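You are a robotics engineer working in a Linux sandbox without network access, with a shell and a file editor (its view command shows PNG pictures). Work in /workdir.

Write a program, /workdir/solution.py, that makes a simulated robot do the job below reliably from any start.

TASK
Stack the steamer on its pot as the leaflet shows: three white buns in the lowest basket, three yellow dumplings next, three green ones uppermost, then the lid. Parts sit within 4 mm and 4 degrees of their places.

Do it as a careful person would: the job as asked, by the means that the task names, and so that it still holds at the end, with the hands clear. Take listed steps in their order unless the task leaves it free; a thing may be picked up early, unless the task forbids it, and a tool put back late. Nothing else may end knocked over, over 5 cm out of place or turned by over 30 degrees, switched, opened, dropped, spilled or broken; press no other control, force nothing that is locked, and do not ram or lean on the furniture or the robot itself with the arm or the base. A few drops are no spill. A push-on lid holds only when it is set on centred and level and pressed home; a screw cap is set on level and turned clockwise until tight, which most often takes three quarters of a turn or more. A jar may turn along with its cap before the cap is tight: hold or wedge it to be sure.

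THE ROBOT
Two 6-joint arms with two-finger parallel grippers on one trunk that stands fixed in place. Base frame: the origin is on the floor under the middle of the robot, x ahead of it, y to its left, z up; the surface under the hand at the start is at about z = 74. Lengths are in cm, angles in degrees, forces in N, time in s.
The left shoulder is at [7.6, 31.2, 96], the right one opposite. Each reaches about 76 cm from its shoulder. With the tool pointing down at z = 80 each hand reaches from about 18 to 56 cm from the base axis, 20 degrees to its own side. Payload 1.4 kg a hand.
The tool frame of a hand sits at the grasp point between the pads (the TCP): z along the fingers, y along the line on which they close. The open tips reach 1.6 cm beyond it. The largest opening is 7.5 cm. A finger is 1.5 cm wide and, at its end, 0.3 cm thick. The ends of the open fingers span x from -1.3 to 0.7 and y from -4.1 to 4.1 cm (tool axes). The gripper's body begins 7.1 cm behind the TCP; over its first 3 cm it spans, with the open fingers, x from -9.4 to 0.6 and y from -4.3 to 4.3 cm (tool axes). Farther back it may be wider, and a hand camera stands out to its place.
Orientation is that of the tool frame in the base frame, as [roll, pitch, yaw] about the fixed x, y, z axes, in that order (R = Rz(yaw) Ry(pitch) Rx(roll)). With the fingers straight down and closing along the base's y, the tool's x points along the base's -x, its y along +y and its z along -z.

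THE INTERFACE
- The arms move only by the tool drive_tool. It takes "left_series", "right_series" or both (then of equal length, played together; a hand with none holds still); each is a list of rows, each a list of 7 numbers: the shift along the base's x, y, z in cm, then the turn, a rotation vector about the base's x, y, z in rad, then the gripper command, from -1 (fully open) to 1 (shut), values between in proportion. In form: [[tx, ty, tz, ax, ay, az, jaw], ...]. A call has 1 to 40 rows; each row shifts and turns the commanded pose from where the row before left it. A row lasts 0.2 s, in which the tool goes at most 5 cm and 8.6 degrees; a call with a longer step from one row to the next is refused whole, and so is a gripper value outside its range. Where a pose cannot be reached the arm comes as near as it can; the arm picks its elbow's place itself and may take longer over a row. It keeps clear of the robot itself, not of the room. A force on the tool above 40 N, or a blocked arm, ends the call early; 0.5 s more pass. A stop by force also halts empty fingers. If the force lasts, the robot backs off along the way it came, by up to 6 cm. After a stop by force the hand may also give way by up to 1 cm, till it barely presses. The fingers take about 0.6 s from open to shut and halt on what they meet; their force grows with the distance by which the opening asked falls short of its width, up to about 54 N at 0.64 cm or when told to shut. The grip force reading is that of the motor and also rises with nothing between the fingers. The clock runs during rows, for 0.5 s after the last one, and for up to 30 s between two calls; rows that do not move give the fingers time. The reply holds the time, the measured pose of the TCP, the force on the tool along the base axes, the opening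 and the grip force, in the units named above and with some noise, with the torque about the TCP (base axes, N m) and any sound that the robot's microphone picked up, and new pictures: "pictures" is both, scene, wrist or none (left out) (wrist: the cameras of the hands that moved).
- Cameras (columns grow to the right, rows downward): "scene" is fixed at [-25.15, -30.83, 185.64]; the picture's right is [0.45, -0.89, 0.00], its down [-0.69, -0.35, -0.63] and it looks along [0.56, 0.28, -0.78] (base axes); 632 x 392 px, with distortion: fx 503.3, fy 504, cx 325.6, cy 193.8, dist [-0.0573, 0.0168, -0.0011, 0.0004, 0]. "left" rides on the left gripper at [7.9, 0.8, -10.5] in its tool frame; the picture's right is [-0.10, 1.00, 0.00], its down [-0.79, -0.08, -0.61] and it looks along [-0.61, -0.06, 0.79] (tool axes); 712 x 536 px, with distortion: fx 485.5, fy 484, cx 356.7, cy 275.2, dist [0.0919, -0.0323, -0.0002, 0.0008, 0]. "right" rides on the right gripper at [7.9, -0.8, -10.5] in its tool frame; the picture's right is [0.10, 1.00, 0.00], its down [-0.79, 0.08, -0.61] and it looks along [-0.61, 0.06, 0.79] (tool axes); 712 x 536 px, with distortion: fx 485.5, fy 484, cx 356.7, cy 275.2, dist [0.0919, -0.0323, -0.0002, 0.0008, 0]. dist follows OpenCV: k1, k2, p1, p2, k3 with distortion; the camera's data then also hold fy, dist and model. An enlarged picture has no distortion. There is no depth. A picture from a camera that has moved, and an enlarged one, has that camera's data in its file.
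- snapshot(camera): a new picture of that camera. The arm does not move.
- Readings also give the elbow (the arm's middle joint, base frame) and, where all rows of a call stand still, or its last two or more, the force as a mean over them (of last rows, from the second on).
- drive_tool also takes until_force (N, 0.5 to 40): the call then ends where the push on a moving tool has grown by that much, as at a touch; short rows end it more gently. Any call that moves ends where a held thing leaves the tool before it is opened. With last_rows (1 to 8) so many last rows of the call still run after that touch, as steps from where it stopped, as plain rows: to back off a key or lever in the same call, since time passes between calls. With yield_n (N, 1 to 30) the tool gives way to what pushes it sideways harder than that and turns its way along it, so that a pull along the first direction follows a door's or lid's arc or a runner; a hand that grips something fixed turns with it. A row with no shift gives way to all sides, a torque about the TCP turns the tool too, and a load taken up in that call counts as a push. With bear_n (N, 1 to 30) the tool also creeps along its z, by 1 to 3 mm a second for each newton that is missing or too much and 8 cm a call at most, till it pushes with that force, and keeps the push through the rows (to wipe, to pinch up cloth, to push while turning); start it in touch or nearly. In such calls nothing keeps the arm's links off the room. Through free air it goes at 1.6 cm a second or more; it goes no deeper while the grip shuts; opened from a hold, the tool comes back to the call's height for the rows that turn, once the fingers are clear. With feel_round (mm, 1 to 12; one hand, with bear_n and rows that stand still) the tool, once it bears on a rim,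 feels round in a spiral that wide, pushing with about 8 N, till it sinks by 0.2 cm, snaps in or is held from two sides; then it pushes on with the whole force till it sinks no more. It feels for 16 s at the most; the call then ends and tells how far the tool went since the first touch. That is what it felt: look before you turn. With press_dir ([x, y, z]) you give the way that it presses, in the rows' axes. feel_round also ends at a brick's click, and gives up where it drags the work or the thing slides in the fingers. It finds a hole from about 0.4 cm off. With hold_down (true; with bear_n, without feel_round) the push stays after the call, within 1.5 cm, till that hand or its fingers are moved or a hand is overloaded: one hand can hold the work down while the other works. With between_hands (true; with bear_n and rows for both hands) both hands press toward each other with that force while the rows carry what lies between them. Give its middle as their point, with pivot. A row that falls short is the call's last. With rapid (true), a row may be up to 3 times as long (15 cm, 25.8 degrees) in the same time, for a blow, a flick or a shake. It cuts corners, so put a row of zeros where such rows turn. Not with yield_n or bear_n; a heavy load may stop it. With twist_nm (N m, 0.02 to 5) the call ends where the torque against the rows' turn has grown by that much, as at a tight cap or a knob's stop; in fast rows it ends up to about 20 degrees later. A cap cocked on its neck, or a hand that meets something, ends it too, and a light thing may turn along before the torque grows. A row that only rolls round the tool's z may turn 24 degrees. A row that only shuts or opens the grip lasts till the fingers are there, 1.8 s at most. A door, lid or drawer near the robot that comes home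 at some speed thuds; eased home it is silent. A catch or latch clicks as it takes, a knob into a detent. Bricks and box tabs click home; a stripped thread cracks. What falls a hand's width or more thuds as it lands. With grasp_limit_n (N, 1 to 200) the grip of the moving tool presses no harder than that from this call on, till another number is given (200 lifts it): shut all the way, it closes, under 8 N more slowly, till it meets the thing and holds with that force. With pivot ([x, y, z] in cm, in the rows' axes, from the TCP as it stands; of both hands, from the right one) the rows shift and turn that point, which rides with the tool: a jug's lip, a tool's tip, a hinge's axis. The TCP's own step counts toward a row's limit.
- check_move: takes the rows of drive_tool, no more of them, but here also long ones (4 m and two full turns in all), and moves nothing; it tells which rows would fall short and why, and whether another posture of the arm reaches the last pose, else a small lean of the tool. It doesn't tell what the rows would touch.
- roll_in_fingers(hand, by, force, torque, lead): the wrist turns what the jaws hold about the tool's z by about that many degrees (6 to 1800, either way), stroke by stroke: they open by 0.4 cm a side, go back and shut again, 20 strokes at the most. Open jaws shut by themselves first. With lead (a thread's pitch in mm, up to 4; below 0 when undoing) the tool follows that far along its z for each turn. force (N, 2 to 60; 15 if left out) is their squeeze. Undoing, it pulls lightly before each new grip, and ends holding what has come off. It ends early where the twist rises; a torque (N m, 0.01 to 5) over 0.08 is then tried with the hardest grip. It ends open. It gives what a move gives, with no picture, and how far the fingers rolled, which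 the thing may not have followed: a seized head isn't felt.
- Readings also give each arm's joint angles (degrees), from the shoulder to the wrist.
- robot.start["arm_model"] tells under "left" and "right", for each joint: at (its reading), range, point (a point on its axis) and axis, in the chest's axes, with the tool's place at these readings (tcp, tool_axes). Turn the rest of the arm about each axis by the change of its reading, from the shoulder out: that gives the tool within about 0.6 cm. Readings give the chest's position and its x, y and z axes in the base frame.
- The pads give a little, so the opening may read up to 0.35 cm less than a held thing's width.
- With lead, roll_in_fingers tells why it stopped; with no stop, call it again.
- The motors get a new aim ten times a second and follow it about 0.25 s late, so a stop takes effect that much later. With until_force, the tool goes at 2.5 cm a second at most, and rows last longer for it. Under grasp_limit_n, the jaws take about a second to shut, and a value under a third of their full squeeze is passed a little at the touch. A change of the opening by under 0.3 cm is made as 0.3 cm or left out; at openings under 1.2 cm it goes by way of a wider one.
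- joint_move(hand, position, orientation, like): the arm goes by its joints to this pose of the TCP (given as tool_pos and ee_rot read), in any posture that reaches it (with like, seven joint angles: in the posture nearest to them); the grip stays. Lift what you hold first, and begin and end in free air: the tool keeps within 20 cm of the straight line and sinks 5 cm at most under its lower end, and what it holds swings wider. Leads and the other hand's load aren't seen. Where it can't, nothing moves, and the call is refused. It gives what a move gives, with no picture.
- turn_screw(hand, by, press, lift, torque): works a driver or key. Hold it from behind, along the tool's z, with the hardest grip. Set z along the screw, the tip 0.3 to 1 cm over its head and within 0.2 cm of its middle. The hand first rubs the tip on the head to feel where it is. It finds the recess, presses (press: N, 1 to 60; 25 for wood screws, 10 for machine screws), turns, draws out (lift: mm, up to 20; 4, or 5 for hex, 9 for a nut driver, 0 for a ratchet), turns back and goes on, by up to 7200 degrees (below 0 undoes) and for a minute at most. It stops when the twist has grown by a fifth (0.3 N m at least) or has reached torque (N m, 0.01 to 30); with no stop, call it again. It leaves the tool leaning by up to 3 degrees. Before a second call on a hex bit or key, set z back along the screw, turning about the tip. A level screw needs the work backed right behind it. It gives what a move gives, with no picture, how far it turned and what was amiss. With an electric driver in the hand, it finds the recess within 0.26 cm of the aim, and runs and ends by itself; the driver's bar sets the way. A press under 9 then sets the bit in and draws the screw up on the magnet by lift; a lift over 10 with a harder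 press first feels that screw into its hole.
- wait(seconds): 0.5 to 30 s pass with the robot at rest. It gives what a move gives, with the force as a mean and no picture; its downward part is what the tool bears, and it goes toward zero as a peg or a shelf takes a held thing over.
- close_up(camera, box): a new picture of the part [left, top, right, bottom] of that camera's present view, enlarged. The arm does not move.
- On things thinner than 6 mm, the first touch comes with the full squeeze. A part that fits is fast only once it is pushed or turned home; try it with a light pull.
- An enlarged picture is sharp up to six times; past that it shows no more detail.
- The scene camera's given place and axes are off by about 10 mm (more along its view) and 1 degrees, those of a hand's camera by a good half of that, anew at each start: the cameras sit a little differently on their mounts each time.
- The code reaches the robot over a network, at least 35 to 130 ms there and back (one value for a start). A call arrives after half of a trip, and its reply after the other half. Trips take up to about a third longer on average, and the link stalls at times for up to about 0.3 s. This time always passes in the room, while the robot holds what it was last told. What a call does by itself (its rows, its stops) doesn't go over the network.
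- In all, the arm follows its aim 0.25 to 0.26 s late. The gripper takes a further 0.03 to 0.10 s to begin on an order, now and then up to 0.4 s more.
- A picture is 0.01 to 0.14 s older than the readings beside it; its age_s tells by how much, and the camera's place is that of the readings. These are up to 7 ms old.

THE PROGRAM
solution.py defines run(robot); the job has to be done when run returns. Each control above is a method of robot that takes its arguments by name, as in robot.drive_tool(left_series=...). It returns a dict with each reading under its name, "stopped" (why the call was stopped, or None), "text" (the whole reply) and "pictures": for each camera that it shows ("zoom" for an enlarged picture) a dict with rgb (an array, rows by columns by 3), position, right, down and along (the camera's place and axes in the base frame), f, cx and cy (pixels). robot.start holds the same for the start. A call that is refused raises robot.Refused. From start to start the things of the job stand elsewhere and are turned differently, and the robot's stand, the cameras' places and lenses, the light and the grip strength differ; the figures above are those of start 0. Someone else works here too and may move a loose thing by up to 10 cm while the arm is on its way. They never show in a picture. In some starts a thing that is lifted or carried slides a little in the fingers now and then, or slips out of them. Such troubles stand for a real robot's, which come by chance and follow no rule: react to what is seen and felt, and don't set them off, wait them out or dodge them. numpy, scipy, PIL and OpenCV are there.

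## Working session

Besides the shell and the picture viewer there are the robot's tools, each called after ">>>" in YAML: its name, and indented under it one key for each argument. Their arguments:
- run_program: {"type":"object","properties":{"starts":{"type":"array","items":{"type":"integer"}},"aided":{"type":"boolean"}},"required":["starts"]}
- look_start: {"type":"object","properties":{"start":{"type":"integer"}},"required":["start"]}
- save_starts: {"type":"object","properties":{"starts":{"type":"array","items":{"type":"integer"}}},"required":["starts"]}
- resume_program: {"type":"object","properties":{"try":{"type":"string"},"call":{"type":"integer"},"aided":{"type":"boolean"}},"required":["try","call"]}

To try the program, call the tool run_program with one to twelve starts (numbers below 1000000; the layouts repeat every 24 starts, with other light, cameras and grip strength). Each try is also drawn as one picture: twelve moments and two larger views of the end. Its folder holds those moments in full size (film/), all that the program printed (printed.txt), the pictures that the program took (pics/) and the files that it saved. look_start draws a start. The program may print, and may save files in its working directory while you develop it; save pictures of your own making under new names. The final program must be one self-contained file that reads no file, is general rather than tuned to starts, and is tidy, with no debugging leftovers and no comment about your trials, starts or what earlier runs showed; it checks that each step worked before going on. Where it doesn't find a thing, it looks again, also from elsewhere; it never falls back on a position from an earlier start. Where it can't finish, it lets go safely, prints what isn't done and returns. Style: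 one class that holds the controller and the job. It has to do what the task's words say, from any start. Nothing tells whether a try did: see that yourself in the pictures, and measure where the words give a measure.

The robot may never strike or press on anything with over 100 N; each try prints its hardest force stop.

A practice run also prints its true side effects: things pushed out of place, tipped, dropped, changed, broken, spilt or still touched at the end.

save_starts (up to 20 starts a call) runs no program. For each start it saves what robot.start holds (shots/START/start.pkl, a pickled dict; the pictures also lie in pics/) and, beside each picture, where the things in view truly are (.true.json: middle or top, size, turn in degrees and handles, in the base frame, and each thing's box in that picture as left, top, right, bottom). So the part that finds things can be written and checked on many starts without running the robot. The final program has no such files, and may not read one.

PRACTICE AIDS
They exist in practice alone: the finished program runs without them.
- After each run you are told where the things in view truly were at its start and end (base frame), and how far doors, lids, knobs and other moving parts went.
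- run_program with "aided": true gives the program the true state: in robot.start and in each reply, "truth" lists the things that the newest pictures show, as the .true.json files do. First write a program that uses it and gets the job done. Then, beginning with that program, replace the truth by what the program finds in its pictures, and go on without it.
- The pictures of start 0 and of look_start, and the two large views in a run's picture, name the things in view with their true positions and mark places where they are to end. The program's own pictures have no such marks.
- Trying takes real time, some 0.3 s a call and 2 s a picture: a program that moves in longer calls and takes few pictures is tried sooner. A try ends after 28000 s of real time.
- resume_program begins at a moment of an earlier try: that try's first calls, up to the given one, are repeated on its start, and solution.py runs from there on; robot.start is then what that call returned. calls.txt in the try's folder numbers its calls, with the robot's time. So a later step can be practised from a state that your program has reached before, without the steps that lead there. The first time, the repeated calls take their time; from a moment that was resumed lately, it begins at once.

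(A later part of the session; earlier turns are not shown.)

```bash
cd /workdir && sed -n 308,421p src/a_head.py; sed -n 1,55p src/b_est.py
```

```text
    """Points and tangents of the edges that a part shows to an eye, all in the part's frame."""
    shape = SHAPES[kind]
    points, tangents = [], []
    if kind in LAYERS:
        sight = eye - (0, 0, shape.height / 2)
        first = unit(np.cross(sight, (1e-3, 0, 1)))
        circle = level(np.arange(0, 361, 2.0))
        normals = circle[:, :1] * first + circle[:, 1:2] * np.cross(unit(sight), first)
        normals = unit(normals + sight * 0.85 * shape.radius / (sight @ sight))
        radii, heights = np.array(shape.hull).T
        outermost = (np.outer(norm(normals[:, :2], axis=1), radii) + np.outer(normals[:, 2], heights)).argmax(1)
        edge = np.c_[unit(normals[:, :2]) * radii[outermost, None], heights[outermost]]
        lengths = np.r_[0, np.cumsum(norm(np.cross(np.diff(edge, axis=0), unit(sight)), axis=1))]
        edge = np.stack([np.interp(np.arange(40) / 40 * lengths[-1], lengths, column) for column in edge.T], 1)
        points.append(edge)
        tangents.append(unit(np.roll(edge, 1, 0) - np.roll(edge, -1, 0)))
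    else:
        outward = level(np.arange(0, 360, 5.0))
        for radius, height, half in shape.rings:
            ring = outward * radius + (0, 0, height)
            sight = unit(eye - ring)
            keep = (sight * outward).sum(1) * (1 if "near" in half else -1) > 0.02
            if "face" in half:
                keep &= sight[:, 2] > 0.25
            points.append(ring[keep])
            tangents.append(np.cross(UP, outward[keep]))
    for radius, bottom, top in shape.sides:
        heights = np.arange(bottom, top, 0.4)
        if norm(eye[:2]) > max(1.1 * radius, 0.5 * eye[2]):
            for side in (-1, 1):
                angle = bearing(eye) + side * np.degrees(np.arccos(radius / norm(eye[:2])))
                points.append(radius * level(angle) + np.outer(heights, UP))
                tangents.append(np.tile(UP, (len(heights), 1)))
    return np.vstack(points), np.vstack(tangents)


def distance(kind, points):
    """How far points lie outside a part (below 0: inside), in the part's frame."""
    radius, height = np.hypot(points[..., 0], points[..., 1]), points[..., 2]
    least = np.inf
    for inner, outer, bottom, top in SHAPES[kind].solids:
        out = np.maximum(radius - outer, inner - radius) if inner else radius - outer
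        up = np.maximum(height - top, bottom - height)
        least = np.minimum(least, np.hypot(np.maximum(out, 0), np.maximum(up, 0)) + np.minimum(np.maximum(out, up), 0))
    return least


def surface(kind):
    """Points on a part's rims, in its frame."""
    circle = level(np.arange(0, 360, 30.0 if kind in LAYERS else 12.0))
    rims = SHAPES[kind].hull[:4] if kind in LAYERS else [(7.0, 0), (7.9, FOOT), SHAPES[kind].rings[0][:2]]
    return np.vstack([radius * circle + (0, 0, height) for radius, height in rims])


def body_grip(kind, heading, tilt, roll):
    """The tool's pose in the frame of a dumpling or the lid that it holds."""
    hold = HOLDS[kind]
    return tool_pose(hold.height * UP, heading, tilt) @ spin(2, roll) @ frame(np.negative(hold.pinch))


def wall_grip(heading, tilt, side):
    """The tool's pose in the frame of a basket whose wall it pinches."""
    height = HOLDS["basket"].height + np.clip(0.02 * (tilt - 45), -0.2, 0.4)
    return tool_pose(WALL * level(heading + 90 * side) + 0.15 * level(heading) + np.outer(height, UP), heading, tilt)


def blocks(kind, points, eye):
    """Which points a part hides from an eye, all in the part's frame."""
    ray = eye - points
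    hidden = np.zeros(len(points), bool)
    a, b = (ray[:, :2] ** 2).sum(1) + 1e-9, (ray[:, :2] * points[:, :2]).sum(1)
    for inner, outer, bottom, top in SHAPES[kind].solids:
        radius = (inner + outer) / 2 if inner else outer - 0.15
        root = np.sqrt(np.maximum(b * b - a * ((points[:, :2] ** 2).sum(1) - radius ** 2), 0))
        enter, leave = (-b - root) / a, (-b + root) / a
        for first, last in ((enter, enter), (leave, leave)) if inner else ((enter, leave),):
            first, last = np.maximum(first, 0), np.minimum(last, 1)
            heights = points[:, 2] + np.array([first, last]) * ray[:, 2]
            hidden |= (root > 0) & (first <= last) & (heights.max(0) > bottom + 0.05) & (heights.min(0) < top - 0.12)
    return hidden


def edge_pixels(view, pose, points, tangents):
    """Pixels of edge points of a part at a pose in the camera's frame, and the normals there."""
    pixels = project(view, apply(pose, points))
    along = unit(project(view, apply(pose, points + 0.05 * tangents)) - pixels)
    return pixels, along[..., ::-1] * (1, -1)


def edge_score(view, maps, poses, points, tangents):
    """For each pose, the summed edge strength under the outline and the number of points in view."""
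    normals = edge_pixels(view, poses[len(poses) // 2], points, tangents)[1]
    directions = np.round(bearing(normals) / 22.5).astype(int) % 8
    pixels = project(view, apply(poses, points))
    shown = lookup(view.clear, pixels) > 0
    return (lookup(maps, pixels, directions) * shown).sum(1) / 255, shown.sum(1)


def trace(view, pixels, normals, reach):
    """How far along each normal the picture's edge lies, and whether there is one."""
    offsets = np.arange(-reach - 1, reach + 1.1, 0.5)
    line = pixels[:, None] + offsets[:, None] * normals[:, None]
    along = normals[:, None, ::-1] * (1, -1)
    colours = sum(cv2.remap(view.soft, (line + k * along).astype(np.float32), None, cv2.INTER_LINEAR)
                  for k in (-2, 0, 2)) / 3
    slope, offsets = norm(colours[:, 2:] - colours[:, :-2], axis=2), offsets[1:-1]
    peaks = (slope[:, 1:-1] >= slope[:, :-2]) & (slope[:, 1:-1] >= slope[:, 2:])
    best = np.argmax(peaks * slope[:, 1:-1] * np.exp(-0.5 * (offsets[1:-1] / reach) ** 2), 1)
    rows = np.arange(len(pixels))
    before, at, after = (slope[rows, best + k] for k in range(3))
    shift = 0.25 * (before - after) / np.minimum(before - 2 * at + after, -1e-6)
    return offsets[best + 1] + np.clip(shift, -0.25, 0.25), peaks[rows, best] & (at > view.grain)


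class Steamer:
    """The controller and the job."""

    def __init__(self, robot):
        self.robot = robot
        self.random = np.random.default_rng(0)
        self.things, self.slots, self.lost = [], [], []
        self.board = self.leaflet = self.pot = self.handles = None
        self.state = np.concatenate([usual for _ in HANDS for usual, _ in ARM_ERRORS.values()]).astype(float)
        self.covariance = np.diag(np.concatenate([spread for _ in HANDS for _, spread in ARM_ERRORS.values()]) ** 2)
        self.arms, self.posture = {}, {}
        for i, hand in enumerate(HANDS):
            joints = self.read_joints(robot.start, hand)
            first = 6 * len(ARM_ERRORS) * i
            self.arms[hand] = Record(
                aim=joints.copy(), jaw=-1.0, extra_lag=np.zeros((2, 6)), load=None,
                retreat=0, astray=False,
                mount=inv(self.read_pose(robot.start, hand)) @ self.read_camera(robot.start["pictures"][hand]),
                errors={name: slice(first + 6 * k, first + 6 * k + 6) for k, name in enumerate(ARM_ERRORS)})
            self.posture[hand] = Record(joints=joints, slack=np.zeros(6), opening=FULL_OPENING)

    # ------------------------------------------------------------ readings
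    @staticmethod
    def read_pose(reply, hand):
        turn = Rotation.from_euler("xyz", reply[hand + "_ee_rot"], degrees=True).as_rotvec(degrees=True)
        return frame(reply[hand + "_tool_pos"], turn)

    @staticmethod
    def read_camera(picture):
        axes = np.array([picture["right"], picture["down"], picture["along"]], float).T
        return frame(picture["position"], Rotation.from_matrix(axes).as_rotvec(degrees=True))

    def read_joints(self, reply, hand):
        """The joint readings, sharpened by the tool's place, which is read more finely."""
        joints = np.array(reply[hand + "_joint angles"], float)[[0, 1, 3, 4, 5, 6]] - (0, 0, 0, 0, 90, 0)
        if hand == "left":
            joints *= (-1, 1, 1, 1, -1, -1)
        pose = forward(hand, joints)
        slopes = step(pose, forward(hand, joints + 0.01 * np.eye(6)))[:, :3] / 0.01
        miss = reply[hand + "_tool_pos"] - pose[:3, 3]
        return joints + slopes @ np.linalg.solve(slopes.T @ slopes + 0.02 * np.eye(3), miss)

    # ------------------------------------------------------------ the estimate
    def assume(self, posture):
        """Take the arms to be in this posture; the part of their error that is local fades."""
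        for hand in HANDS:
            keep = np.exp(-norm(posture[hand].joints - self.posture[hand].joints) / 20)
            wobble = self.arms[hand].errors["wobble"]
            self.state[wobble] *= keep
            self.covariance[wobble] *= keep
            self.covariance[:, wobble] *= keep
            self.covariance[wobble, wobble] += (1 - keep ** 2) * np.diag(ARM_ERRORS["wobble"][1]) ** 2
        self.posture = dict(posture)

    def tool(self, hand, state=None, joints=None):
```

```bash
cd /workdir && cat src/c_find.py src/d_plan.py
```

```text
    # ------------------------------------------------------------ finding things
    def find_board(self, views):
        """The board is the dark rectangle of its size."""
        x, y = (np.arange(*span, 0.5) for span in WORK_AREA)
        places = np.stack([*grid(x, y), np.full(x.size * y.size, BOARD_TOP)], 1)
        dark, shown = np.zeros((2, len(places)))
        for view in views:
            points = apply(inv(view.pose), places)
            pixels = project(view, points)
            clear = (lookup(view.clear, pixels) > 0) & (points[:, 2] > 10) & (points[:, 2] < 60)
            dark += clear & lookup(view.tints["dark"] & ~view.tints["yellow"], pixels)
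            shown += clear
        darkness = np.where(shown > 0, dark / np.maximum(shown, 1), 0.3).reshape(x.size, y.size)
        best = -np.inf
        offsets = np.stack(np.meshgrid(*[np.arange(-24, 24.1, 0.5)] * 2, indexing="ij"), -1)
        for angle in np.arange(0, 180, 1.5):
            beyond = (abs(offsets @ spin(2, angle)[:2, :2]) - BOARD_SIZE / 2).max(2)
            inside, around = (beyond < 0) & (beyond > -3), (beyond > 0) & (beyond < 2)
            fit = cv2.filter2D(darkness, -1, inside / inside.sum() - around / around.sum()).ravel()
            if fit.max() > best:
                best, self.board = fit.max(), frame(places[fit.argmax()], angle * UP)

    def beyond_board(self, points):
        return (abs(apply(inv(self.board), points)[..., :2]) - BOARD_SIZE / 2).max(-1)

    def free_places(self, kind, centre=None, reach=np.inf):
        """Places where a part could stand: on the table, the board or the slats of an open basket."""
        x, y = grid(*(np.arange(*span, 0.35) for span in WORK_AREA))
        places = np.c_[x, y, np.full(len(x), TABLE)]
        if centre is not None:
            places = places[norm(places[:, :2] - centre[:2], axis=1) < reach]
        if kind in LAYERS:
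            places[self.beyond_board(places) < 0, 2] = BOARD_TOP
        radius = SHAPES[kind].radius
        free = np.ones(len(places), bool)
        for thing in sorted(self.things, key=lambda t: self.place(t)[2]):
            apart = norm(places[:, :2] - self.place(thing)[:2], axis=1)
            free &= apart > 0.85 * (radius + SHAPES[thing.kind].radius)
            if kind in LAYERS and thing.kind == "basket":
                within = apart < WALL - 0.85 * radius
                places[within, 2] = self.place(thing)[2] + FLOOR
                free |= within
        return places[free]

    def search(self, kind, views, places):
        """How well a part at each of these places fits the views, by its colour and its outline."""
        shape = SHAPES[kind]
        spots = np.vstack([radius * level(np.arange(0, 360, 60.0)) + height * UP for radius, height in shape.spots])
        tinted, tint_count, edges, edge_count = np.zeros((4, len(places)))
        in_range = []
        for view in views:
            points = apply(inv(view.pose), places[:, None] + spots)
            pixels = project(view, points)
            clear = (lookup(view.clear, pixels) > 0) & (points[..., 2] > 8) & (points[..., 2] < 55)
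            tinted += (clear & lookup(view.tints[shape.tint], pixels)).sum(1)
            tint_count += clear.sum(1)
            in_range.append(clear.sum(1) >= 3)
        colour = tinted / np.maximum(tint_count, 6)
        cells = np.round(places / (6, 6, 0.5)) @ (1e6, 1e3, 1)
        for cell in np.unique(cells[colour > 0.4]):
            members = np.flatnonzero((cells == cell) & (colour > 0.4))
            for view, near in zip(views, in_range):
                some = members[near[members]]
                if len(some):
                    poses = inv(view.pose) @ frame(places[some])
                    points, tangents = self.visible(view, kind, inv(view.pose) @ frame(places[some].mean(0)))
                    every = 1 if kind in LAYERS else 3
                    total, shown = edge_score(view, view.coarse, poses, points[::every], tangents[::every])
                    edges[some] += total
                    edge_count[some] += shown
        return edges / (edge_count + 8) * np.minimum(0.4 + 0.8 * colour, 1)

    def discover(self, kind, views, count, centre=None, reach=np.inf):
        """Add up to count parts of a kind that the views show, and return them."""
        places = self.free_places(kind, centre, reach)
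        scores = self.search(kind, views, places)
        found = []
        for _ in range(count + 3):
            if len(found) == count or scores.max(initial=0) < 0.5:
                break
            place = places[scores.argmax()]
            before = self.state.copy(), self.covariance.copy()
            thing = self.add(kind, place)
            votes = []
            for view in views:
                self.enter(view)
                votes.append(self.match(view, thing))
            print("discover", kind, place, round(scores.max(), 2), votes.count(True), votes.count(False))  # DEV
            good = votes.count(True) > votes.count(False)
            if good:
                found.append(thing)
            else:
                self.things.remove(thing)
                self.state, self.covariance = before
            scores[norm(places - place, axis=1) < (1.7 * SHAPES[kind].radius if good else 1.2)] = 0
        return found

    def read_slats(self, view, basket):
        """Add what a view shows of the way in which a basket's slats run."""
        x, y = np.meshgrid(*[np.arange(-6.3, 6.31, 0.1)] * 2)
        points = np.c_[x.ravel(), y.ravel(), np.full(x.size, FLOOR)]
        pose = self.pose(basket)
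        pixels = project(view, apply(inv(view.pose) @ pose, points))
        shown = self.unhidden(view, apply(pose, points)) & (lookup(view.clear, pixels) > 0)
        shown = cv2.erode((shown.reshape(x.shape) & (np.hypot(x, y) < 6.3)).astype(np.uint8), np.ones((7, 7)))
        floor = cv2.remap(view.soft.mean(2), pixels.reshape(*x.shape, 2).astype(np.float32), None, cv2.INTER_LINEAR)
        dy, dx = np.gradient(cv2.GaussianBlur(floor, (0, 0), 1.2))
        if shown.sum() > 600:
            basket.slats -= ((dx + 1j * dy) ** 2 * shown).sum()

    def slat_bearing(self, basket):
        return bearing(self.pose(basket)[:3, :3] @ level(np.degrees(np.angle(basket.slats)) / 2))

    def read_handles(self, views, pot):
        """The bearing of the pot's handles, taken so that the pot's back is away from the robot."""
        shares = np.linspace(0.1, 0.9, 4)[:, None, None]
        wire = (HANDLE[:-1] + shares * np.diff(HANDLE, axis=0)).reshape(-1, 2)
        wire = np.c_[np.vstack([wire, -wire]), np.full(2 * len(wire), HANDLE_HEIGHT)]
        tangents = np.tile(unit(np.pad(np.diff(HANDLE, axis=0), ((0, 0), (0, 1)))), (8, 1))
        angles = bearing(self.place(pot)) + np.arange(0, 180, 1.0)
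        scores = np.zeros(len(angles))
        for view in views:
            self.enter(view)
            if self.match(view, pot):
                for i, angle in enumerate(angles):
                    pose = inv(self.camera(view.hand)) @ frame(self.place(pot), angle * UP)
                    eye = inv(pose)[:3, 3]
                    keep = ~blocks("pot", wire, eye)
                    for side in (-1, 1):
                        edge = wire + side * HANDLE_WIRE * unit(np.cross(tangents, eye - wire))
                        scores[i] += edge_score(view, view.fine, pose[None], edge[keep], tangents[keep])[0][0]
        near = (scores.argmax() + np.arange(-3, 4)) % len(angles)
        weights = scores[near] - scores[near].min() + 1e-9
        return angles[scores.argmax()] + weights @ np.arange(-3, 4) / weights.sum()

    # ------------------------------------------------------------ planning
    def solve(self, hand, poses):
        """The joint readings at which the tool truly has these poses, and the room to the limits."""
        aim = poses
        for _ in range(4):
            joints, room = inverse(hand, aim)
            aim = poses @ inv(self.tool(hand, joints=joints)) @ forward(hand, joints)
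        return joints, room

    def reach(self, hand, pose):
        joints, room = self.solve(hand, pose)
        if room < -0.25:
            raise Setback(f"the {hand} hand does not reach {pose[:3, 3].round(1)}")
        return joints

    def arm_balls(self, hand, joints):
        """Balls that cover an arm with its fingers and its load."""
        centres, radii = self.bulk(hand, joints)
        points = [(x, y, z) for x, z in ((0, 0), (-1, -3), (-1, -6), (-4, -5)) for y in (-3, 0, 3)]
        load = self.arms[hand].load
        if load:
            points = np.vstack([points, apply(self.own_pose(load), surface(load.kind)[::2])])
        return np.vstack([centres, apply(self.tool(hand, joints=joints), points)]), np.r_[radii, [1.8] * len(points)]

    def clearance(self, hand, joints, opening, skip=None, load=None, other=()):
        """For each row of joints, the least gap between the arm and the room.

        skip is a thing to leave out, load one that rides in the hand, other rows of the other arm's joints.
        """
        points = np.vstack([finger(side, opening) for side in (-1, 1)])
        if load:
            points = np.vstack([points, apply(self.own_pose(load), surface(load.kind))])
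        centres, radii = self.bulk(hand, joints)
        radii = np.r_[np.zeros(len(points)), radii + 0.2]
        points = np.concatenate([apply(self.tool(hand, joints=joints), points), centres], 1)
        height = points[..., 2]
        gaps = np.minimum(height - TABLE, np.maximum(points[..., 0] - TRUNK_FRONT, height - TRUNK_TOP))
        if self.board is not None:
            gaps = np.minimum(gaps, np.maximum(self.beyond_board(points), height - BOARD_TOP))
        if self.leaflet is not None:
            local = apply(inv(self.leaflet), points)
            before = local[..., 1] + LEAFLET_LEAN * local[..., 2]
            gaps = np.minimum(gaps, np.max([before, height - LEAFLET_TOP, abs(local[..., 0]) - 32], 0))
        for thing in self.things:
            if thing is not skip and not thing.hand:
                near = abs(points - self.place(thing)).max(-1) < SHAPES[thing.kind].radius + 9
                gaps[near] = np.minimum(gaps[near], distance(thing.kind, apply(inv(self.pose(thing)), points[near])))
        balls = [(centres, radii + ARM_MARGIN) for centres, radii in (self.arm_balls(OTHER[hand], row) for row in other)]
        if self.pot:
            wire = np.c_[np.vstack([HANDLE, -HANDLE]), np.full(2 * len(HANDLE), HANDLE_HEIGHT)]
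            balls.append((apply(frame(self.place(self.pot), self.handles * UP), wire), np.full(len(wire), 0.8)))
        for centres, sizes in balls:
            near = np.all((points > centres.min(0) - 12) & (points < centres.max(0) + 12), -1)
            gaps[near] = np.minimum(gaps[near], (cdist(points[near], centres) - sizes).min(1))
        return (gaps - radii).min(1)

    def rate(self, hand, poses, opening, lift, skip=None):
        """How good tool poses are to come down to from lift above: by their gaps and by the arm's room."""
        gap, room = np.full((2, len(poses)), np.inf)
        some = np.flatnonzero(inverse(hand, poses)[1] > -4)
        for share in (0, 0.3, 1):
            for rows in np.array_split(some, len(some) // 400 + 1) if len(some) else ():
                joints, spare = self.solve(hand, above(hand, poses[rows], share * lift))
                room[rows] = np.minimum(room[rows], spare)
                if (spare > 0).any():
                    rows, joints = rows[spare > 0], joints[spare > 0]
                    gap[rows] = np.minimum(gap[rows], self.clearance(hand, joints, opening, skip))
            some = some[(room[some] > 0) & (gap[some] > -0.1)]
        merit = np.full(len(poses), -np.inf)
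        merit[some] = np.interp(gap[some], (-0.1, 0.5, 2), (-0.6, 0.7, 1.4)) + 0.25 * np.minimum(room[some], 1.2)
        return merit

    def rate_slot(self, hand, slot, poses, opening, skip=None):
        """Rate tool poses at a slot, each at its best height for letting go: (merits, heights)."""
        drops = np.array(DROPS if slot.kind in LAYERS else [0])
        merits = np.array([self.rate(hand, frame(drop * UP) @ poses, opening + RELEASE, slot.lift, skip) - 0.9 * drop
                           for drop in drops])
        return merits.max(0), drops[merits.argmax(0)]

    def plan_round(self, hand, thing, slot):
        """The best hold of a dumpling or the lid. It keeps its tilt and roll, but may be turned on the way.

        A roll lifts one finger over the rim of the basket.
        """
        headings, width = np.arange(0, 360, 6.0), HOLDS[thing.kind].width
        tilt, roll = grid(np.arange(18, 62, 3.0), np.arange(-24, 25, 8.0) if thing.kind in LAYERS else [0])
        grips = body_grip(thing.kind, headings, tilt[:, None], roll[:, None])
        put = self.rate_slot(hand, slot, (self.slot_pose(slot) @ grips).reshape(-1, 4, 4), width, thing)[0]
        put = put.reshape(len(tilt), -1) - (0.03 if thing.kind == "shumai" else 0.008) * abs(roll[:, None])
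        some = np.argsort(-put.max(1))[:30]
        grips, put, tilt = grips[some], put[some], tilt[some]
        plans = []
        for opening, bonus in ((min(width + 2.8, FULL_OPENING), 0.1), (width + 1.8, 0), (width + 1.1, -0.3)):
            pick = self.rate(hand, (self.pose(thing) @ grips).reshape(-1, 4, 4), opening, self.lift_for(thing), thing)
            pick = pick.reshape(put.shape) + bonus
            merit = np.minimum(pick.max(1), put.max(1)) + 0.3 * (pick.max(1) + put.max(1)) - 0.004 * tilt
            i = merit.argmax()
            plans.append(Record(hand=hand, merit=merit[i], opening=opening, grip=grips[i, pick[i].argmax()],
                                tipping=np.eye(4), end=self.slot_pose(slot) @ grips[i, put[i].argmax()]))
        return max(plans, key=lambda plan: plan.merit)

    def plan_basket(self, hand, thing, slot):
        """The best hold of a basket's wall, from which its slats can be turned along the pot's handles.

        A far basket is pinched with the hand leaning toward the robot, which tips it up into the hold.
        """
        heading, tilt, side = grid(np.arange(0, 360, 6.0), np.arange(12, 62, 4.0), (-1, 1))
        grips = wall_grip(heading, tilt, side)
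        slats = np.degrees(np.angle(thing.slats)) / 2
        ends = self.slot_pose(slot) @ spin(2, -slats) @ grips
        fits = self.rate_slot(hand, slot, ends, HOLDS["basket"].width, thing)[0].reshape(60, -1)
        rows = np.arange(60)
        choices = np.array([fits[(rows + k) % 60] - 0.1 * abs(wrap(k, 30)) - (k % 30 > 0) for k in rows])
        put, turns = choices.max(0).ravel(), 6.0 * choices.argmax(0).ravel()
        plans = []
        for lean in (0, 8, 16, 24, 32, 40):
            pivot = frame(grips[:, :3, 3])
            tipping = pivot @ frame(turn=-lean * side[:, None] * level(heading)) @ inv(pivot)
            pick = np.full(len(put), -np.inf)
            some = np.isfinite(put)
            pick[some] = self.rate(hand, self.pose(thing) @ (tipping @ grips)[some], 4.0, self.lift_for(thing))
            merit = np.minimum(pick, put) + 0.3 * (pick + put) - 0.03 * lean - 0.006 * tilt
            i = merit.argmax()
            plans.append(Record(hand=hand, merit=merit[i], opening=4.0, grip=tipping[i] @ grips[i], tipping=tipping[i],
                                end=self.slot_pose(slot) @ spin(2, turns[i] - slats) @ grips[i]))
            if merit[i] > 1.8:
                break
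        return max(plans, key=lambda plan: plan.merit)

    def plan(self, thing, slot):
        """The best plan of both hands; the nearer one is preferred."""
        planner = self.plan_basket if thing.kind == "basket" else self.plan_round
        plans = [planner(hand, thing, slot) for hand in HANDS]
        return max(plans, key=lambda plan: plan.merit - 0.02 * norm(self.place(thing) - shoulder(plan.hand)))

    def plan_setting(self, thing, slot):
        """The best pose in which to let go of a held thing at its slot."""
        turns, cost = np.arange(0, 360, 3.0), 0
        if thing.kind == "basket":
            cost = 0.03 * abs(wrap(turns, 180)) + 2 * (abs(wrap(turns, 180)) > 1)
            turns = turns - np.degrees(np.angle(thing.slats)) / 2
        poses = self.slot_pose(slot) @ spin(2, turns) @ inv(self.own_pose(thing))
        merits, drops = self.rate_slot(thing.hand, slot, poses, self.posture[thing.hand].opening)
        best = np.argmax(merits - cost)
        if not np.isfinite(merits[best]):
            raise Setback(f"the {thing.kind} cannot be set down as it is held")
        return frame(drops[best] * UP, turns[best] * UP)

    def route(self, hand, goal):
        """Joint waypoints to a goal: straight if that is clear, else over the lowest clear arc."""
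        start = self.posture[hand].joints

        def gaps(rows):
            return self.clearance(hand, rows, self.posture[hand].opening, load=self.arms[hand].load,
                                  other=[self.posture[OTHER[hand]].joints])

        def raised(joints, height, back):
            pose = forward(hand, joints)
            place = pose[:3, 3] - back * level(joints[0]) + max(height - pose[2, 3], 0) * UP
            poses = frame(place, -np.outer(np.arange(0, 42, 3), level(joints[0] + 90))) @ frame(-pose[:3, 3]) @ pose
            options, room = inverse(hand, poses)
            return options[np.argmax(room > 0.2)] if (room > 0.2).any() else joints

        ends, at_ends = forward(hand, np.array([start, goal]))[:, :3, 3], gaps(np.array([start, goal]))
        if at_ends[1] < -0.2:
            raise Setback(f"no room for the {hand} hand at {ends[1].round(1)}")
        arcs = sorted(((rise, *backs) for rise in (-9, 0, 2, 4, 7, 11, 16, 22) for backs in
                       ((0, 0), (0, 7), (7, 0), (7, 7), (14, 14))), key=lambda arc: arc[0] + 0.4 * sum(arc[1:]))
        best = (-np.inf, None, None)
        for rise, first, last in arcs:
            height = ends[:, 2].max() + rise if rise >= 0 else 0
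            path = np.array([start, raised(start, height, first), raised(goal, height, last), goal])
            rows = np.vstack([np.linspace(a, b, int(abs(b - a).max() / 1.5) + 2) for a, b in zip(path, path[1:])])
            away = norm(forward(hand, rows)[:, None, :3, 3] - ends, axis=2)
            wanted = np.minimum((at_ends - 0.25 + 0.2 * away).min(1), 2.0)
            spare = (gaps(rows) - wanted).min()
            best = max(best, (spare, path, rows), key=lambda choice: choice[0])
            if spare >= 0:
                break
        spare, path, rows = best
        if spare < -1.2 or not self.is_allowed(hand, rows):
            raise Setback(f"no clear way for the {hand} hand")
        return path[1:]

    def is_allowed(self, hand, joints):
        """Whether the robot itself would let the tool follow these rows of joints."""
        joints = joints[np.linspace(0, len(joints) - 1, 30).astype(int)]
        poses = forward(hand, np.vstack([self.arms[hand].aim, joints[1:]]))
        text = self.robot.check_move(**self.series(hand, step(poses[:-1], poses[1:])))["text"]
        if "short by" in text: print("CHECK", text[:300])  # DEV
        return "short by" not in text

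    def viewpoint(self, hand, target, busy=(), unlike=()):
        """Joints from which a hand's camera has a good view of a place, clear of the other arm's poses."""
        heading, slant, span = grid(bearing(target - shoulder(hand)) + np.arange(-72, 73, 8.0),
                                    np.arange(30, 76, 5.0), (25, 29, 33, 38, 44, 50))
        lens = target - span[:, None] * (np.cos(np.radians(slant))[:, None] * level(heading)
                                         - np.sin(np.radians(slant))[:, None] * UP)
        poses = tool_pose(lens, heading, 90 - slant - VIEW_LEAD) @ frame(-self.mount(hand)[:3, 3])
        joints, room = self.solve(hand, poses)
        merit = np.minimum(slant, 58) / 10 - abs(span - 28) / 8 - abs(joints[:, 4:]).sum(1) / 200
        for used in unlike:
            merit -= 3 * (norm(lens - used, axis=1) < 10)
        some = np.flatnonzero((room > 0.3) & (poses[:, 2, 3] > TABLE + 12))
        if len(some):
            other = [self.posture[OTHER[hand]].joints, *busy]
            merit = merit[some] + 2 * np.minimum(self.clearance(hand, joints[some], FULL_OPENING, other=other) - 3, 0)
            for row in busy or other:
                centres, radii = self.arm_balls(OTHER[hand], row)
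                for spot in target + 6 * level(np.arange(0, 360, 45.0)):
                    rays = unit(lens[some] - spot)
                    along = np.maximum(rays @ (centres - spot).T, 0)
                    hit = (norm(centres - spot, axis=1) ** 2 - along ** 2 < radii ** 2).any(1)
                    merit -= 0.3 * hit / max(len(busy), 1)
            if merit.max() > -3:
                return joints[some[merit.argmax()]]
        raise Setback(f"the {hand} camera has no view of {target.round(1)}")
```

```bash
cd /workdir && cat src/e_move.py src/f_job.py src/z_dev.py
```

```text
    # ------------------------------------------------------------ moving
    def take_in(self, reply, hand=None, path=()):
        """Note a reply's readings. The slack in a joint's gear follows the way that it last went."""
        posture = {}
        for name in HANDS:
            joints, slack = self.read_joints(reply, name), self.posture[name].slack
            stops = [self.posture[name].joints, *(path[:-1] if name == hand else ()), joints]
            for change in np.diff(stops, axis=0):
                slack = np.clip(slack - change / BACKLASH, -1, 1)
            posture[name] = Record(joints=joints, slack=slack, opening=reply[name + "_gripper_width"])
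        self.assume(posture)

    def series(self, hand, rows):
        return {hand + "_series": [[*row[:3].tolist(), *np.radians(row[3:]).tolist(), self.arms[hand].jaw] for row in rows]}

    def play(self, hand, rows, path=(), **options):
        """Send rows to a hand. Whatever ends them early is a setback."""
        arm = self.arms[hand]
        for first in range(0, len(rows), 40):
            reply = self.robot.drive_tool(**self.series(hand, rows[first:first + 40]), **options)
            self.take_in(reply, hand, path)
            short = reply["stopped"] or "short by" in reply["text"]
            if short: print("SHORT", reply["stopped"], [l for l in reply["text"].split("\n") if "short by" in l])  # DEV
            if short or self.has_lost_load(hand):
                arm.astray, arm.aim = True, self.posture[hand].joints
                raise Setback(f"the {hand} hand " + (f"lost the {arm.load.kind}" if self.has_lost_load(hand) else "was stopped"))

    def has_lost_load(self, hand):
        load = self.arms[hand].load
        return bool(load) and self.posture[hand].opening < 0.55 * HOLDS[load.kind].width

    def lag(self, hand, joints, way):
        """How far each joint's aim must lie beyond it for it to move that way (0: to stay put)."""
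        arm = self.arms[hand]
        own, load = weight_torques(hand, joints), np.zeros(6)
        if arm.load:
            load = weight_torques(hand, joints, [(6, apply(self.own_pose(arm.load), [2 * UP])[0], HOLDS[arm.load.kind].mass)])
        friction = FRICTION + DRAG * abs(own + load) + arm.extra_lag[(way > 0).astype(int), np.arange(6)]
        return way * friction - DROOP * own - GIVE * load

    def drive(self, hand, path, pace):
        """Follow joint waypoints at pace (cm a row). Each joint's aim leads it by its lag."""
        arm = self.arms[hand]
        start = joints = self.posture[hand].joints
        aims = [arm.aim]
        for goal in path:
            way = np.sign(goal - joints) * (abs(goal - joints) > 0.03)
            if way.any():
                ahead, needed = aims[-1] - joints, self.lag(hand, goal, way)
                stuck = (abs(goal - joints) < 1) & (way * (ahead - needed) > 0) & (abs(ahead - needed) < 1.5)
                aims += self.subdivide(hand, aims[-1], joints + np.where(stuck, ahead, self.lag(hand, joints, 0.85 * way)), 4.5, False)
                aims += self.subdivide(hand, aims[-1], goal + np.where(stuck, ahead, needed), pace, True)
                start, joints, last_way = joints, goal, way
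        if len(aims) > 1:
            poses = forward(hand, np.array(aims + aims[-1:]))
            arm.aim = aims[-1]
            self.play(hand, step(poses[:-1], poses[1:]), path)
            now = self.posture[hand].joints
            surprise = np.clip(last_way * (arm.aim - now - self.lag(hand, now, last_way)), -0.6, 0.6)
            moved = (last_way * (now - start) > 0.25) & (len(path) == 1)
            arm.extra_lag[(last_way > 0).astype(int), np.arange(6)] += 0.35 * moved * surprise

    @staticmethod
    def subdivide(hand, start, end, pace, ease):
        """Aims from start to end, one a row."""
        shares = np.linspace(0, 1, 41)
        poses = forward(hand, start + shares[:, None] * (end - start))
        steps = step(poses[:-1], poses[1:])
        rows = np.r_[0, np.cumsum(np.maximum(norm(steps[:, :3], axis=1), norm(steps[:, 3:], axis=1) / 1.8))] / pace
        times = np.linspace(0, 1, int(rows[-1] * (1.5 if ease else 1)) + 2)[1:]
        if ease:
            times = times ** 2 * (3 - 2 * times)
        return [start + share * (end - start) for share in np.interp(times * rows[-1], rows, shares)]

    def travel(self, hand, joints):
        """Go a long way. If the other arm is in the way and free, it is parked first."""
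        try:
            path = self.route(hand, joints)
        except Setback:
            if self.arms[OTHER[hand]].load:
                raise
            self.park(OTHER[hand])
            path = self.route(hand, joints)
        self.drive(hand, path, 2.5 if self.arms[hand].load else 4.0)

    def park(self, hand):
        self.drive(hand, self.route(hand, inverse(hand, tool_pose(*PARKED[hand]))[0]), 4.0)

    def slide(self, hand, *poses, pace=0.8):
        self.drive(hand, [self.reach(hand, pose) for pose in poses], pace)

    def sunk(self, hand, goal, point):
        """The joints at which the shoulder alone has lowered a point of the tool to the height of its goal."""
        joints = self.posture[hand].joints
        for _ in range(2):
            heights = apply(self.tool(hand, joints=joints + np.outer((0, 1), SHOULDER_LIFT)), [point])[:, 0, 2]
            joints = joints + SHOULDER_LIFT * (apply(goal, [point])[0, 2] - heights[0]) / (heights[1] - heights[0])
        return joints

    def settle(self, hand, goal, tolerance, point=(0, 0, 0), tries=6, hovering=False):
        """Trim a point of the tool onto its goal, or, hovering, to where the shoulder will lower it onto it.

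        Shoulder and elbow move in jerks, so they are used last.
        """
        for _ in range(tries):
            joints = self.sunk(hand, goal, point) if hovering else self.posture[hand].joints
            poses = self.tool(hand, joints=joints + 0.1 * np.eye(7, 6, -1)) @ frame(point)
            error = step(poses[0], goal @ frame(point)) / tolerance
            if abs(error).max() < 1:
                return True
            for used in ((1, hovering, 0, 1, 1, 1), (1, 1, 0, 1, 1, 1), (1, 1, 1, 1, 1, 1)):
                slopes = step(poses[0], poses[1:]).T / 0.1 / np.array(tolerance)[:, None] * used
                change = np.linalg.solve(slopes.T @ slopes + 0.05 * np.eye(6), slopes.T @ error)
                if abs(error - slopes @ change).max() < 0.7:
                    break
            change[abs(slopes * change).max(0) < 0.3] = 0
            if hovering and abs(change[1]) < 0.4:
                change[1] = 0
            self.drive(hand, [self.posture[hand].joints + change], 0.6)
        return False

    def realign(self, hand):
        """After a call that ended early, give the arm a known aim again, a little above where it is."""
        arm = self.arms[hand]
        pose = above(hand, forward(hand, self.posture[hand].joints), 1.5)
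        angles = Rotation.from_matrix(pose[:3, :3]).as_euler("xyz", degrees=True)
        self.take_in(self.robot.joint_move(hand=hand, position=pose[:3, 3].tolist(), orientation=angles.tolist()))
        arm.aim, arm.astray = inverse(hand, pose)[0], False

    def open(self, hand, opening):
        self.arms[hand].jaw = max(1 - 2 * opening / FULL_OPENING, -1.0)
        self.arms[hand].load = None
        self.play(hand, np.zeros((3, 6)))

    def close(self, hand, force):
        """Shut the fingers with a limited force, and return the width at which they halt."""
        self.arms[hand].jaw = 1.0
        for _ in range(6):
            before = self.posture[hand].opening
            self.play(hand, np.zeros((3, 6)), grasp_limit_n=force)
            if before - self.posture[hand].opening < 0.04:
                break
        return self.posture[hand].opening

    def look(self, hand):
        self.take_in(self.robot.wait(seconds=0.5))
        view = self.study(self.develop(hand, self.robot.snapshot(camera=hand)["pictures"][hand]))
        for thing in view.seen:
            if thing.kind == "basket" and not any(slot.below.thing is thing and slot.thing for slot in self.slots):
                self.read_slats(view, thing)
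        return view

    # ------------------------------------------------------------ the job
    def survey(self):
        """Look over the table from both sides, learn the arms' errors and find all parts."""
        views = []
        for hand in HANDS:
            self.drive(hand, [inverse(hand, tool_pose(*PARKED[hand]))[0]], 4.0)
        for hand in HANDS:
            for pose in SURVEY[hand]:
                self.drive(hand, [inverse(hand, tool_pose(*pose))[0]], 4.0)
                views.append(self.look(hand))
            self.drive(hand, [inverse(hand, tool_pose(*PARKED[hand]))[0]], 4.0)
        now = self.posture
        for hand in HANDS:
            self.learn_fingertips([view for view in views if view.hand == hand])
        self.rough_in(views)
        self.covariance *= 3
        for hand in HANDS:
            self.learn_fingertips([view for view in views if view.hand == hand])
        for view in views:
            self.enter(view)
        self.find_board(views)
        for kind, count in PARTS.items():
            self.discover(kind, views, count)
        for view in views:
            for thing in self.study(view).seen:
                if thing.kind == "basket":
                    self.read_slats(view, thing)
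        self.assume(now)
        self.find_pot(views)
        self.leaflet = frame(self.place(self.pot), self.handles * UP) @ frame((0, -LEAFLET_BEHIND, 0))

    def find_pot(self, views):
        if not self.of_kind("pot"):
            views = self.seek("pot")
        self.pot, now = self.of_kind("pot")[0], self.posture
        self.handles = self.read_handles(views, self.pot)
        self.assume(now)

    def of_kind(self, kind):
        return [thing for thing in self.things if thing.kind == kind]

    def seek(self, kind, centre=None):
        """Look for a missing part: round the place where it was, then all over the table."""
        targets = [(centre, 14)] * 3 if centre is not None else []
        targets += [(np.array([x, y, TABLE]), np.inf) for x, y in SEARCH_PLACES]
        views, lenses = [], []
        for target, reach in targets:
            hand = min(HANDS, key=lambda name: norm(target - shoulder(name)) + 8 * sum(v.hand == name for v in views[-1:]))
            try:
                self.travel(hand, self.viewpoint(hand, target, unlike=lenses))
            except Setback as setback:
                print(setback)
                continue
            views.append(self.look(hand))
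            lenses.append(views[-1].pose[:3, 3])
            if len(views) < 2:
                continue
            now = self.posture
            found = self.discover(kind, views, PARTS[kind] - len(self.of_kind(kind)), target, reach)
            for view in views * (kind == "basket"):
                for thing in found:
                    self.enter(view)
                    self.read_slats(view, thing)
            self.assume(now)
            if found:
                return views
        raise Setback(f"a {kind} is not to be found")

    def lay_out(self):
        """The leaflet's steps, each a list of slots to fill."""
        steps, below = [], Record(thing=self.pot)
        self.base = below
        for kind in LAYERS:
            below = Record(kind="basket", below=below, thing=None, offset=np.zeros(3), lift=FOOT + 2.0)
            steps += [[below], [Record(kind=kind, below=below, thing=None, offset=RING * level(angle), lift=5.8)
                                for angle in (-90, 30, 150)]]
        steps.append([Record(kind="lid", below=below, thing=None, offset=np.zeros(3), lift=FOOT + 2.0)])
        self.slots = sum(steps, [])
        return steps

    def slot_pose(self, slot):
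        """Where a slot's part belongs: on what lies below it, and as near the pot's axis as that lets it."""
        below = slot.below.thing
        to_axis = (self.place(self.pot) - self.place(below)) * (1, 1, 0)
        rise = FLOOR if slot.kind in LAYERS else SHAPES[below.kind].height - FOOT
        middle = self.place(below) + unit(to_axis) * min(0.6 * norm(to_axis), 0.12) + rise * UP
        return frame(middle, self.handles * UP) @ frame(slot.offset)

    def misfit(self, slot):
        """How far a slot's part is from its place: sideways, in height, in tilt and in the slats' turn."""
        pose = inv(self.slot_pose(slot)) @ self.pose(slot.thing)
        turn = wrap(self.slat_bearing(slot.thing) - self.handles, 180) if slot.kind == "basket" else 0
        return np.array([norm(pose[:2, 3]), abs(pose[2, 3]), np.degrees(np.arccos(min(pose[2, 2], 1))), abs(turn)])

    def is_filled(self, slot):
        limits = (0.3, 0.5, 12, 1) if slot.kind in LAYERS else (0.3, 0.25, 2.5, 3)
        return bool(slot.thing) and not slot.thing.hand and (self.misfit(slot) < limits).all()

    def lift_for(self, thing):
        """How far above its grip the hand must be to clear a thing, and the basket that it may lie in."""
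        within = any(norm(self.place(thing) - self.place(basket)) < WALL for basket in self.of_kind("basket"))
        return 5.8 if within and thing.kind in LAYERS else 3.5

    def lose(self, thing, reason):
        self.things.remove(thing)
        self.lost.append((thing.kind, self.place(thing)))
        for slot in self.slots:
            if slot.thing is thing:
                slot.thing = None
        raise Setback(reason)

    def confirm(self, hand, thing):
        """Look whether a thing is still where it was."""
        view = self.look(hand)
        if thing in view.missed:
            self.loosen(thing, (0.5, 0.5, 0.05, 0.5, 0.5))
            if thing not in self.study(view).seen:
                self.lose(thing, f"the {thing.kind} is no longer where it was")

    def inspect(self, thing, hands):
        """Measure how a thing lies in the hand, where it may have slid."""
        self.loosen(thing, (0.08, 0.04, 0.08, 0.8, 0.8))
        for hand in hands:
            view = self.look(hand)
            if thing in view.missed:
                self.loosen(thing, (0.7, 0.7, 0.7, 6, 6))
                self.study(view)

    def pick(self, thing, plan):
        hand, lift, hold = plan.hand, self.lift_for(thing), HOLDS[thing.kind]
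        arm = self.arms[hand]

        def goal(height):
            return above(hand, self.pose(thing) @ plan.grip, height)

        self.open(hand, plan.opening)
        self.travel(hand, self.reach(hand, goal(lift)))
        self.confirm(hand, thing)
        self.settle(hand, goal(lift), ROUGH, tries=3)
        arm.retreat = lift
        self.slide(hand, goal(0.9))
        self.confirm(hand, thing)
        self.settle(hand, goal(0), GRASPING, hovering=True)
        self.settle(hand, goal(0), GRASPING)
        stood = self.pose(thing)
        width = self.close(hand, hold.force)
        print("closed", thing.kind, width, step(self.tool(hand), goal(0)).round(2))  # DEV
        if abs(width - hold.width) > 0.35:
            self.open(hand, plan.opening)
            self.loosen(thing, (0.5, 0.5, 0.05, 0.5, 0.5))
            raise Setback(f"the fingers missed the {thing.kind}")
        held = inv(self.tool(hand)) @ stood @ plan.tipping
        held[1, 3] -= (held @ inv(plan.tipping) @ plan.grip)[1, 3]
        self.reset(thing, held, (0.7, 0.7, 0.6, 5, 5) if thing.kind == "basket" else (0.08, 0.05, 0.08, 2, 2), hand)
        thing.slats *= 0.001
        arm.load, arm.source = thing, stood
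        if thing.kind in LAYERS:
            depth = np.r_[0.06 * (inv(held) @ self.mount(hand))[:3, 3], 0, 0, 0]
            self.forget(arm.errors["illusion"], np.diag(ARM_ERRORS["illusion"][1]) ** 2 + np.outer(depth, depth))
            self.look(hand)
        self.slide(hand, above(hand, self.tool(hand), lift))
        arm.retreat = 0

    def put(self, thing, slot, post):
        """Carry the held thing to its slot and let go there, while the other hand watches from its post."""
        hand, observer = thing.hand, OTHER[thing.hand]

        def goal(height):
            return above(hand, self.slot_pose(slot) @ setting @ inv(self.own_pose(thing)), height)

        def settle(height, tolerance, **options):
            return self.settle(hand, goal(height), tolerance, self.own_pose(thing)[:3, 3], **options)

        def lower(height):
            self.drive(hand, [self.sunk(hand, goal(height), self.own_pose(thing)[:3, 3])], 0.3)

        setting = self.plan_setting(thing, slot)
        self.travel(hand, self.reach(hand, goal(slot.lift + 1.5 * (thing.kind == "basket"))))
        if abs(self.posture[observer].joints - post).max() > 5:
            self.travel(observer, post)
        self.inspect(thing, (hand, observer))
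        setting = self.plan_setting(thing, slot)
        print("setting", step(np.eye(4), setting).round(2), "held", step(np.eye(4), self.own_pose(thing)).round(2))  # DEV
        if norm(step(self.tool(hand), goal(slot.lift))) > 4:
            self.travel(hand, self.reach(hand, goal(slot.lift)))
        settle(slot.lift, ROUGH)
        self.arms[hand].retreat = slot.lift
        if thing.kind in LAYERS:
            self.slide(hand, goal(1.0))
            self.inspect(thing, (hand, observer))
            settle(0, SETTING, hovering=True)
            lower(0)
            settle(0, SETTING, tries=3)
        else:
            for _ in range(4):
                self.slide(hand, goal(FOOT + 0.8))
                self.inspect(thing, (observer,))
                setting = self.plan_setting(thing, slot) if thing.kind == "basket" else setting
                settle(0.1, SEATING, hovering=True)
                lower(-0.3)
                self.inspect(thing, (observer,))
                error = inv(self.slot_pose(slot)) @ self.pose(thing)
                print("seated?", step(np.eye(4), error).round(2))  # DEV
                if error[2, 3] < 0.3:
                    break
        self.release(hand, self.slot_pose(slot)[2, 3])
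        slot.thing = thing

    def release(self, hand, height):
        """Let go of what a hand holds, which then rests at a height, and draw the hand away."""
        thing = self.arms[hand].load
        pose = self.pose(thing)
        spread = (0.25, 0.25, 0.03, 0.5, 0.5) if thing.kind in LAYERS else (0.2, 0.2, 0.25, 2, 2)
        self.reset(thing, frame((*pose[:2, 3], height), bearing(pose[:3, 0]) * UP), spread)
        thing.slats *= 0.01
        self.open(hand, self.posture[hand].opening + RELEASE)
        self.withdraw(hand)

    def withdraw(self, hand):
        """Draw the fingers back along their length and up, out of what they are in."""
        arm = self.arms[hand]
        if arm.retreat:
            back = self.tool(hand) @ frame((0, 0, 0 if arm.load else -1.5))
            self.slide(hand, above(hand, back, 1.2), above(hand, back, arm.retreat))
            arm.retreat = 0

    def choose(self, slot):
        """The part for a slot, and the plan for it."""
        taken = [other.thing for other in self.slots]
        free = [slot.thing] if slot.thing else [t for t in self.of_kind(slot.kind) if t not in taken]
        options = []
        for thing in sorted(free, key=lambda t: -self.place(t)[1]):
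            plan = self.plan(thing, slot)
            options.append((plan.merit, thing, plan))
            print("plan", thing.kind, self.place(thing).round(1), plan.hand, round(plan.merit, 2), round(plan.opening, 1),  # DEV
                  "tilt", np.degrees(np.arccos(-plan.end[2, 2])).round(), "incline", np.degrees(np.arcsin(plan.end[2, 1])).round(), "lean", norm(step(np.eye(4), plan.tipping)[3:]).round(),  # DEV
                  "heads", bearing((self.pose(thing) @ plan.grip)[:3, 2]).round(), bearing(plan.end[:3, 2]).round())  # DEV
            if plan.merit > 0.8:
                break
        merit, thing, plan = max(options, key=lambda option: option[0], default=(-np.inf, None, None))
        if not np.isfinite(merit):
            raise Setback(f"no hold was found for a {slot.kind}")
        return thing, plan

    def fill(self, slot):
        if not slot.thing and len(self.of_kind(slot.kind)) <= sum(bool(s.thing) for s in self.slots if s.kind == slot.kind):
            self.seek(slot.kind)
        thing, plan = self.choose(slot)
        hand, observer = plan.hand, OTHER[plan.hand]
        busy = [self.solve(hand, above(hand, plan.end, height))[0] for height in (0, slot.lift + 1.5)]
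        target = self.place(slot.below.thing) + (7 if slot.kind not in LAYERS else 4) * UP
        post = self.viewpoint(observer, target, busy)
        if abs(self.posture[observer].joints - post).max() > 5:
            self.travel(observer, post)
        self.pick(thing, plan)
        slot.thing = None
        self.put(thing, slot, post)
        self.slide(hand, self.tool(hand) @ frame((0, 0, -4)), pace=2.0)
        self.look(observer)
        print("placed", slot.kind, self.misfit(slot).round(2))  # DEV

    def recover(self):
        for hand in HANDS:
            arm = self.arms[hand]
            if self.has_lost_load(hand):
                self.things.remove(arm.load)
                self.lost.append((arm.load.kind, self.place(arm.load) * (1, 1, 0) + TABLE * UP))
                arm.load = None
            self.withdraw(hand)
            if arm.astray:
                self.realign(hand)
            if arm.load:
                raise RuntimeError("holding")
        while self.lost:
            self.seek(*self.lost.pop())

    def run(self):
        self.survey()
        for slots in self.lay_out():
            for _ in range(4 * len(slots)):
                unfilled = [slot for slot in slots if not self.is_filled(slot)]
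                if not unfilled:
                    break
                try:
                    self.fill(unfilled[0])
                except Setback as setback:
                    print(setback)
                    self.recover()
            else:
                return


def run(robot):
    Steamer(robot).run()


# ======================================================================== DEV
import pickle, time, traceback
np.set_printoptions(precision=2, suppress=True, linewidth=190)
KIND = {'steamer pot': 'pot', 'steamer basket': 'basket', 'steamer lid': 'lid', 'pork bun': 'bun', 'shumai dumpling': 'shumai', 'cabbage dumpling': 'green'}
LOG = open('dev.log', 'w')
def log(*a):
    print(*a, file=LOG, flush=True)
_print = print
def print(*a, **k):
    _print(*a, **{'file': LOG, 'flush': True, **k})
def overlay(v):
    im = v.rgb[..., ::-1].copy()
    cs, _ = cv2.findContours(v.clear, cv2.RETR_LIST, cv2.CHAIN_APPROX_SIMPLE); cv2.drawContours(im, cs, -1, (255, 128, 0), 1)
    for th, sup, odd, n, px, f in getattr(v, 'log', []):
        for u, k in zip(px, f): cv2.circle(im, tuple((u * 16).astype(int).tolist()), 14, (0, 0, 255) if k else (255, 0, 255), -1, cv2.LINE_AA, 4)
        cv2.putText(im, '%s %.2f %.0f' % (th.kind[:2], sup, odd), tuple((px.mean(0) - (35, 0)).astype(int).tolist()), 0, .5, (255, 0, 0) if sup > .55 and odd < 40 else (0, 255, 255), 2)
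    return im
class Spy:
    def __init__(s, robot):
        s.r = robot; s.start = robot.start; s.Refused = robot.Refused; s.n = 0; s.truth = None; s.clock = 0; s.last = robot.start
    def __getattr__(s, name):
        def call(**k):
            r = getattr(s.r, name)(**k); s.n += 1
            if name == 'snapshot': s.truth = r.get('truth')
            if 'clock' in r: s.clock = r['clock']; s.last = r
            return r
        return call
class Dev(Steamer):
    shots = 0; moves = []
    def develop(self, hand, picture):
        v = super().develop(hand, picture); v.rgb = np.asarray(picture['rgb']); v.truth = self.robot.truth; v.n = self.robot.n; return v
    def true_of(self, v, th):
        c = [t for t in v.truth or [] if KIND.get(t['name']) == th.kind]
        mid = apply(self.pose(th), [(0, 0, SHAPES[th.kind].height / 2)])[0]
        if not c: return None, mid
        t = min(c, key=lambda t: norm(np.array(t['centre']) - mid - getattr(self, 'gauge', 0)))
        return (t if norm(np.array(t['centre']) - mid) < 6 else None), mid
    def study(self, v):
        v.log = []
        super().study(v)
        if self.pot is not None:
            im = overlay(v); cv2.imwrite('v%03d.jpg' % v.n, im, [cv2.IMWRITE_JPEG_QUALITY, 85])
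            s = []
            t, mid = self.true_of(v, self.pot)
            if t: self.gauge = np.array(t['centre']) - mid
            for th, sup, odd, n, px, f in v.log:
                x = '%s%s %.2f/%.0f' % (th.kind[:2], '*' if th.hand else '', sup, odd) + ('' if any(th is o for o in v.seen) else ' MISS')
                t, mid = self.true_of(v, th)
                if t and (th.hand or norm(mid[:2] - self.place(self.pot)[:2]) < 8 or norm(mid - self.tool(v.hand)[:3, 3]) < 10):
                    x += ' e%s tl%.0f/%s' % ((mid + getattr(self, 'gauge', 0) - t['centre']).round(2), np.degrees(np.arccos(min(1, self.pose(th)[2, 2]))), t['tilt'])
                    s.append(x)
                elif 'MISS' in x or not v.truth and th.hand: s.append(x)
            print('   look', v.n, v.hand[0], 't%.0f' % self.robot.clock, len(v.seen), '|', ' | '.join(s))
        return v
    def drive(self, hand, path, pace):
        q0 = self.posture[hand].joints; a0 = self.arms[hand].aim
        super().drive(hand, path, pace)
        self.moves.append(dict(hand=hand, q0=q0, a0=a0, path=np.array(path), q=self.posture[hand].joints, aim=self.arms[hand].aim, n=self.robot.n, load=self.arms[hand].load and self.arms[hand].load.kind, held=self.arms[hand].load and self.own_pose(self.arms[hand].load)))
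    def settle(self, hand, goal, tolerance, point=(0, 0, 0), **k):
        def err(): return step(self.tool(hand, joints=self.sunk(hand, goal, point) if k.get('hovering') else None) @ frame(point), goal @ frame(point))
        n = self.robot.n; e0 = err()
        ok = super().settle(hand, goal, tolerance, point, **k)
        print('   settle' + 'H' * k.get('hovering', 0), self.robot.n, ok, self.robot.n - n, e0, '->', err())
        return ok
def run(robot):
    S = Dev(Spy(robot)); t0 = time.process_time()
    try:
        EXPERIMENT(S) if 'EXPERIMENT' in globals() else S.run()
    except Exception:
        print(traceback.format_exc()); _print(traceback.format_exc()[-600:])
    pickle.dump(S.moves, open('moves.pkl', 'wb'))
    _print('calls', S.robot.n, 'clock', S.robot.clock, 'cpu %.0f' % (time.process_time() - t0))
```

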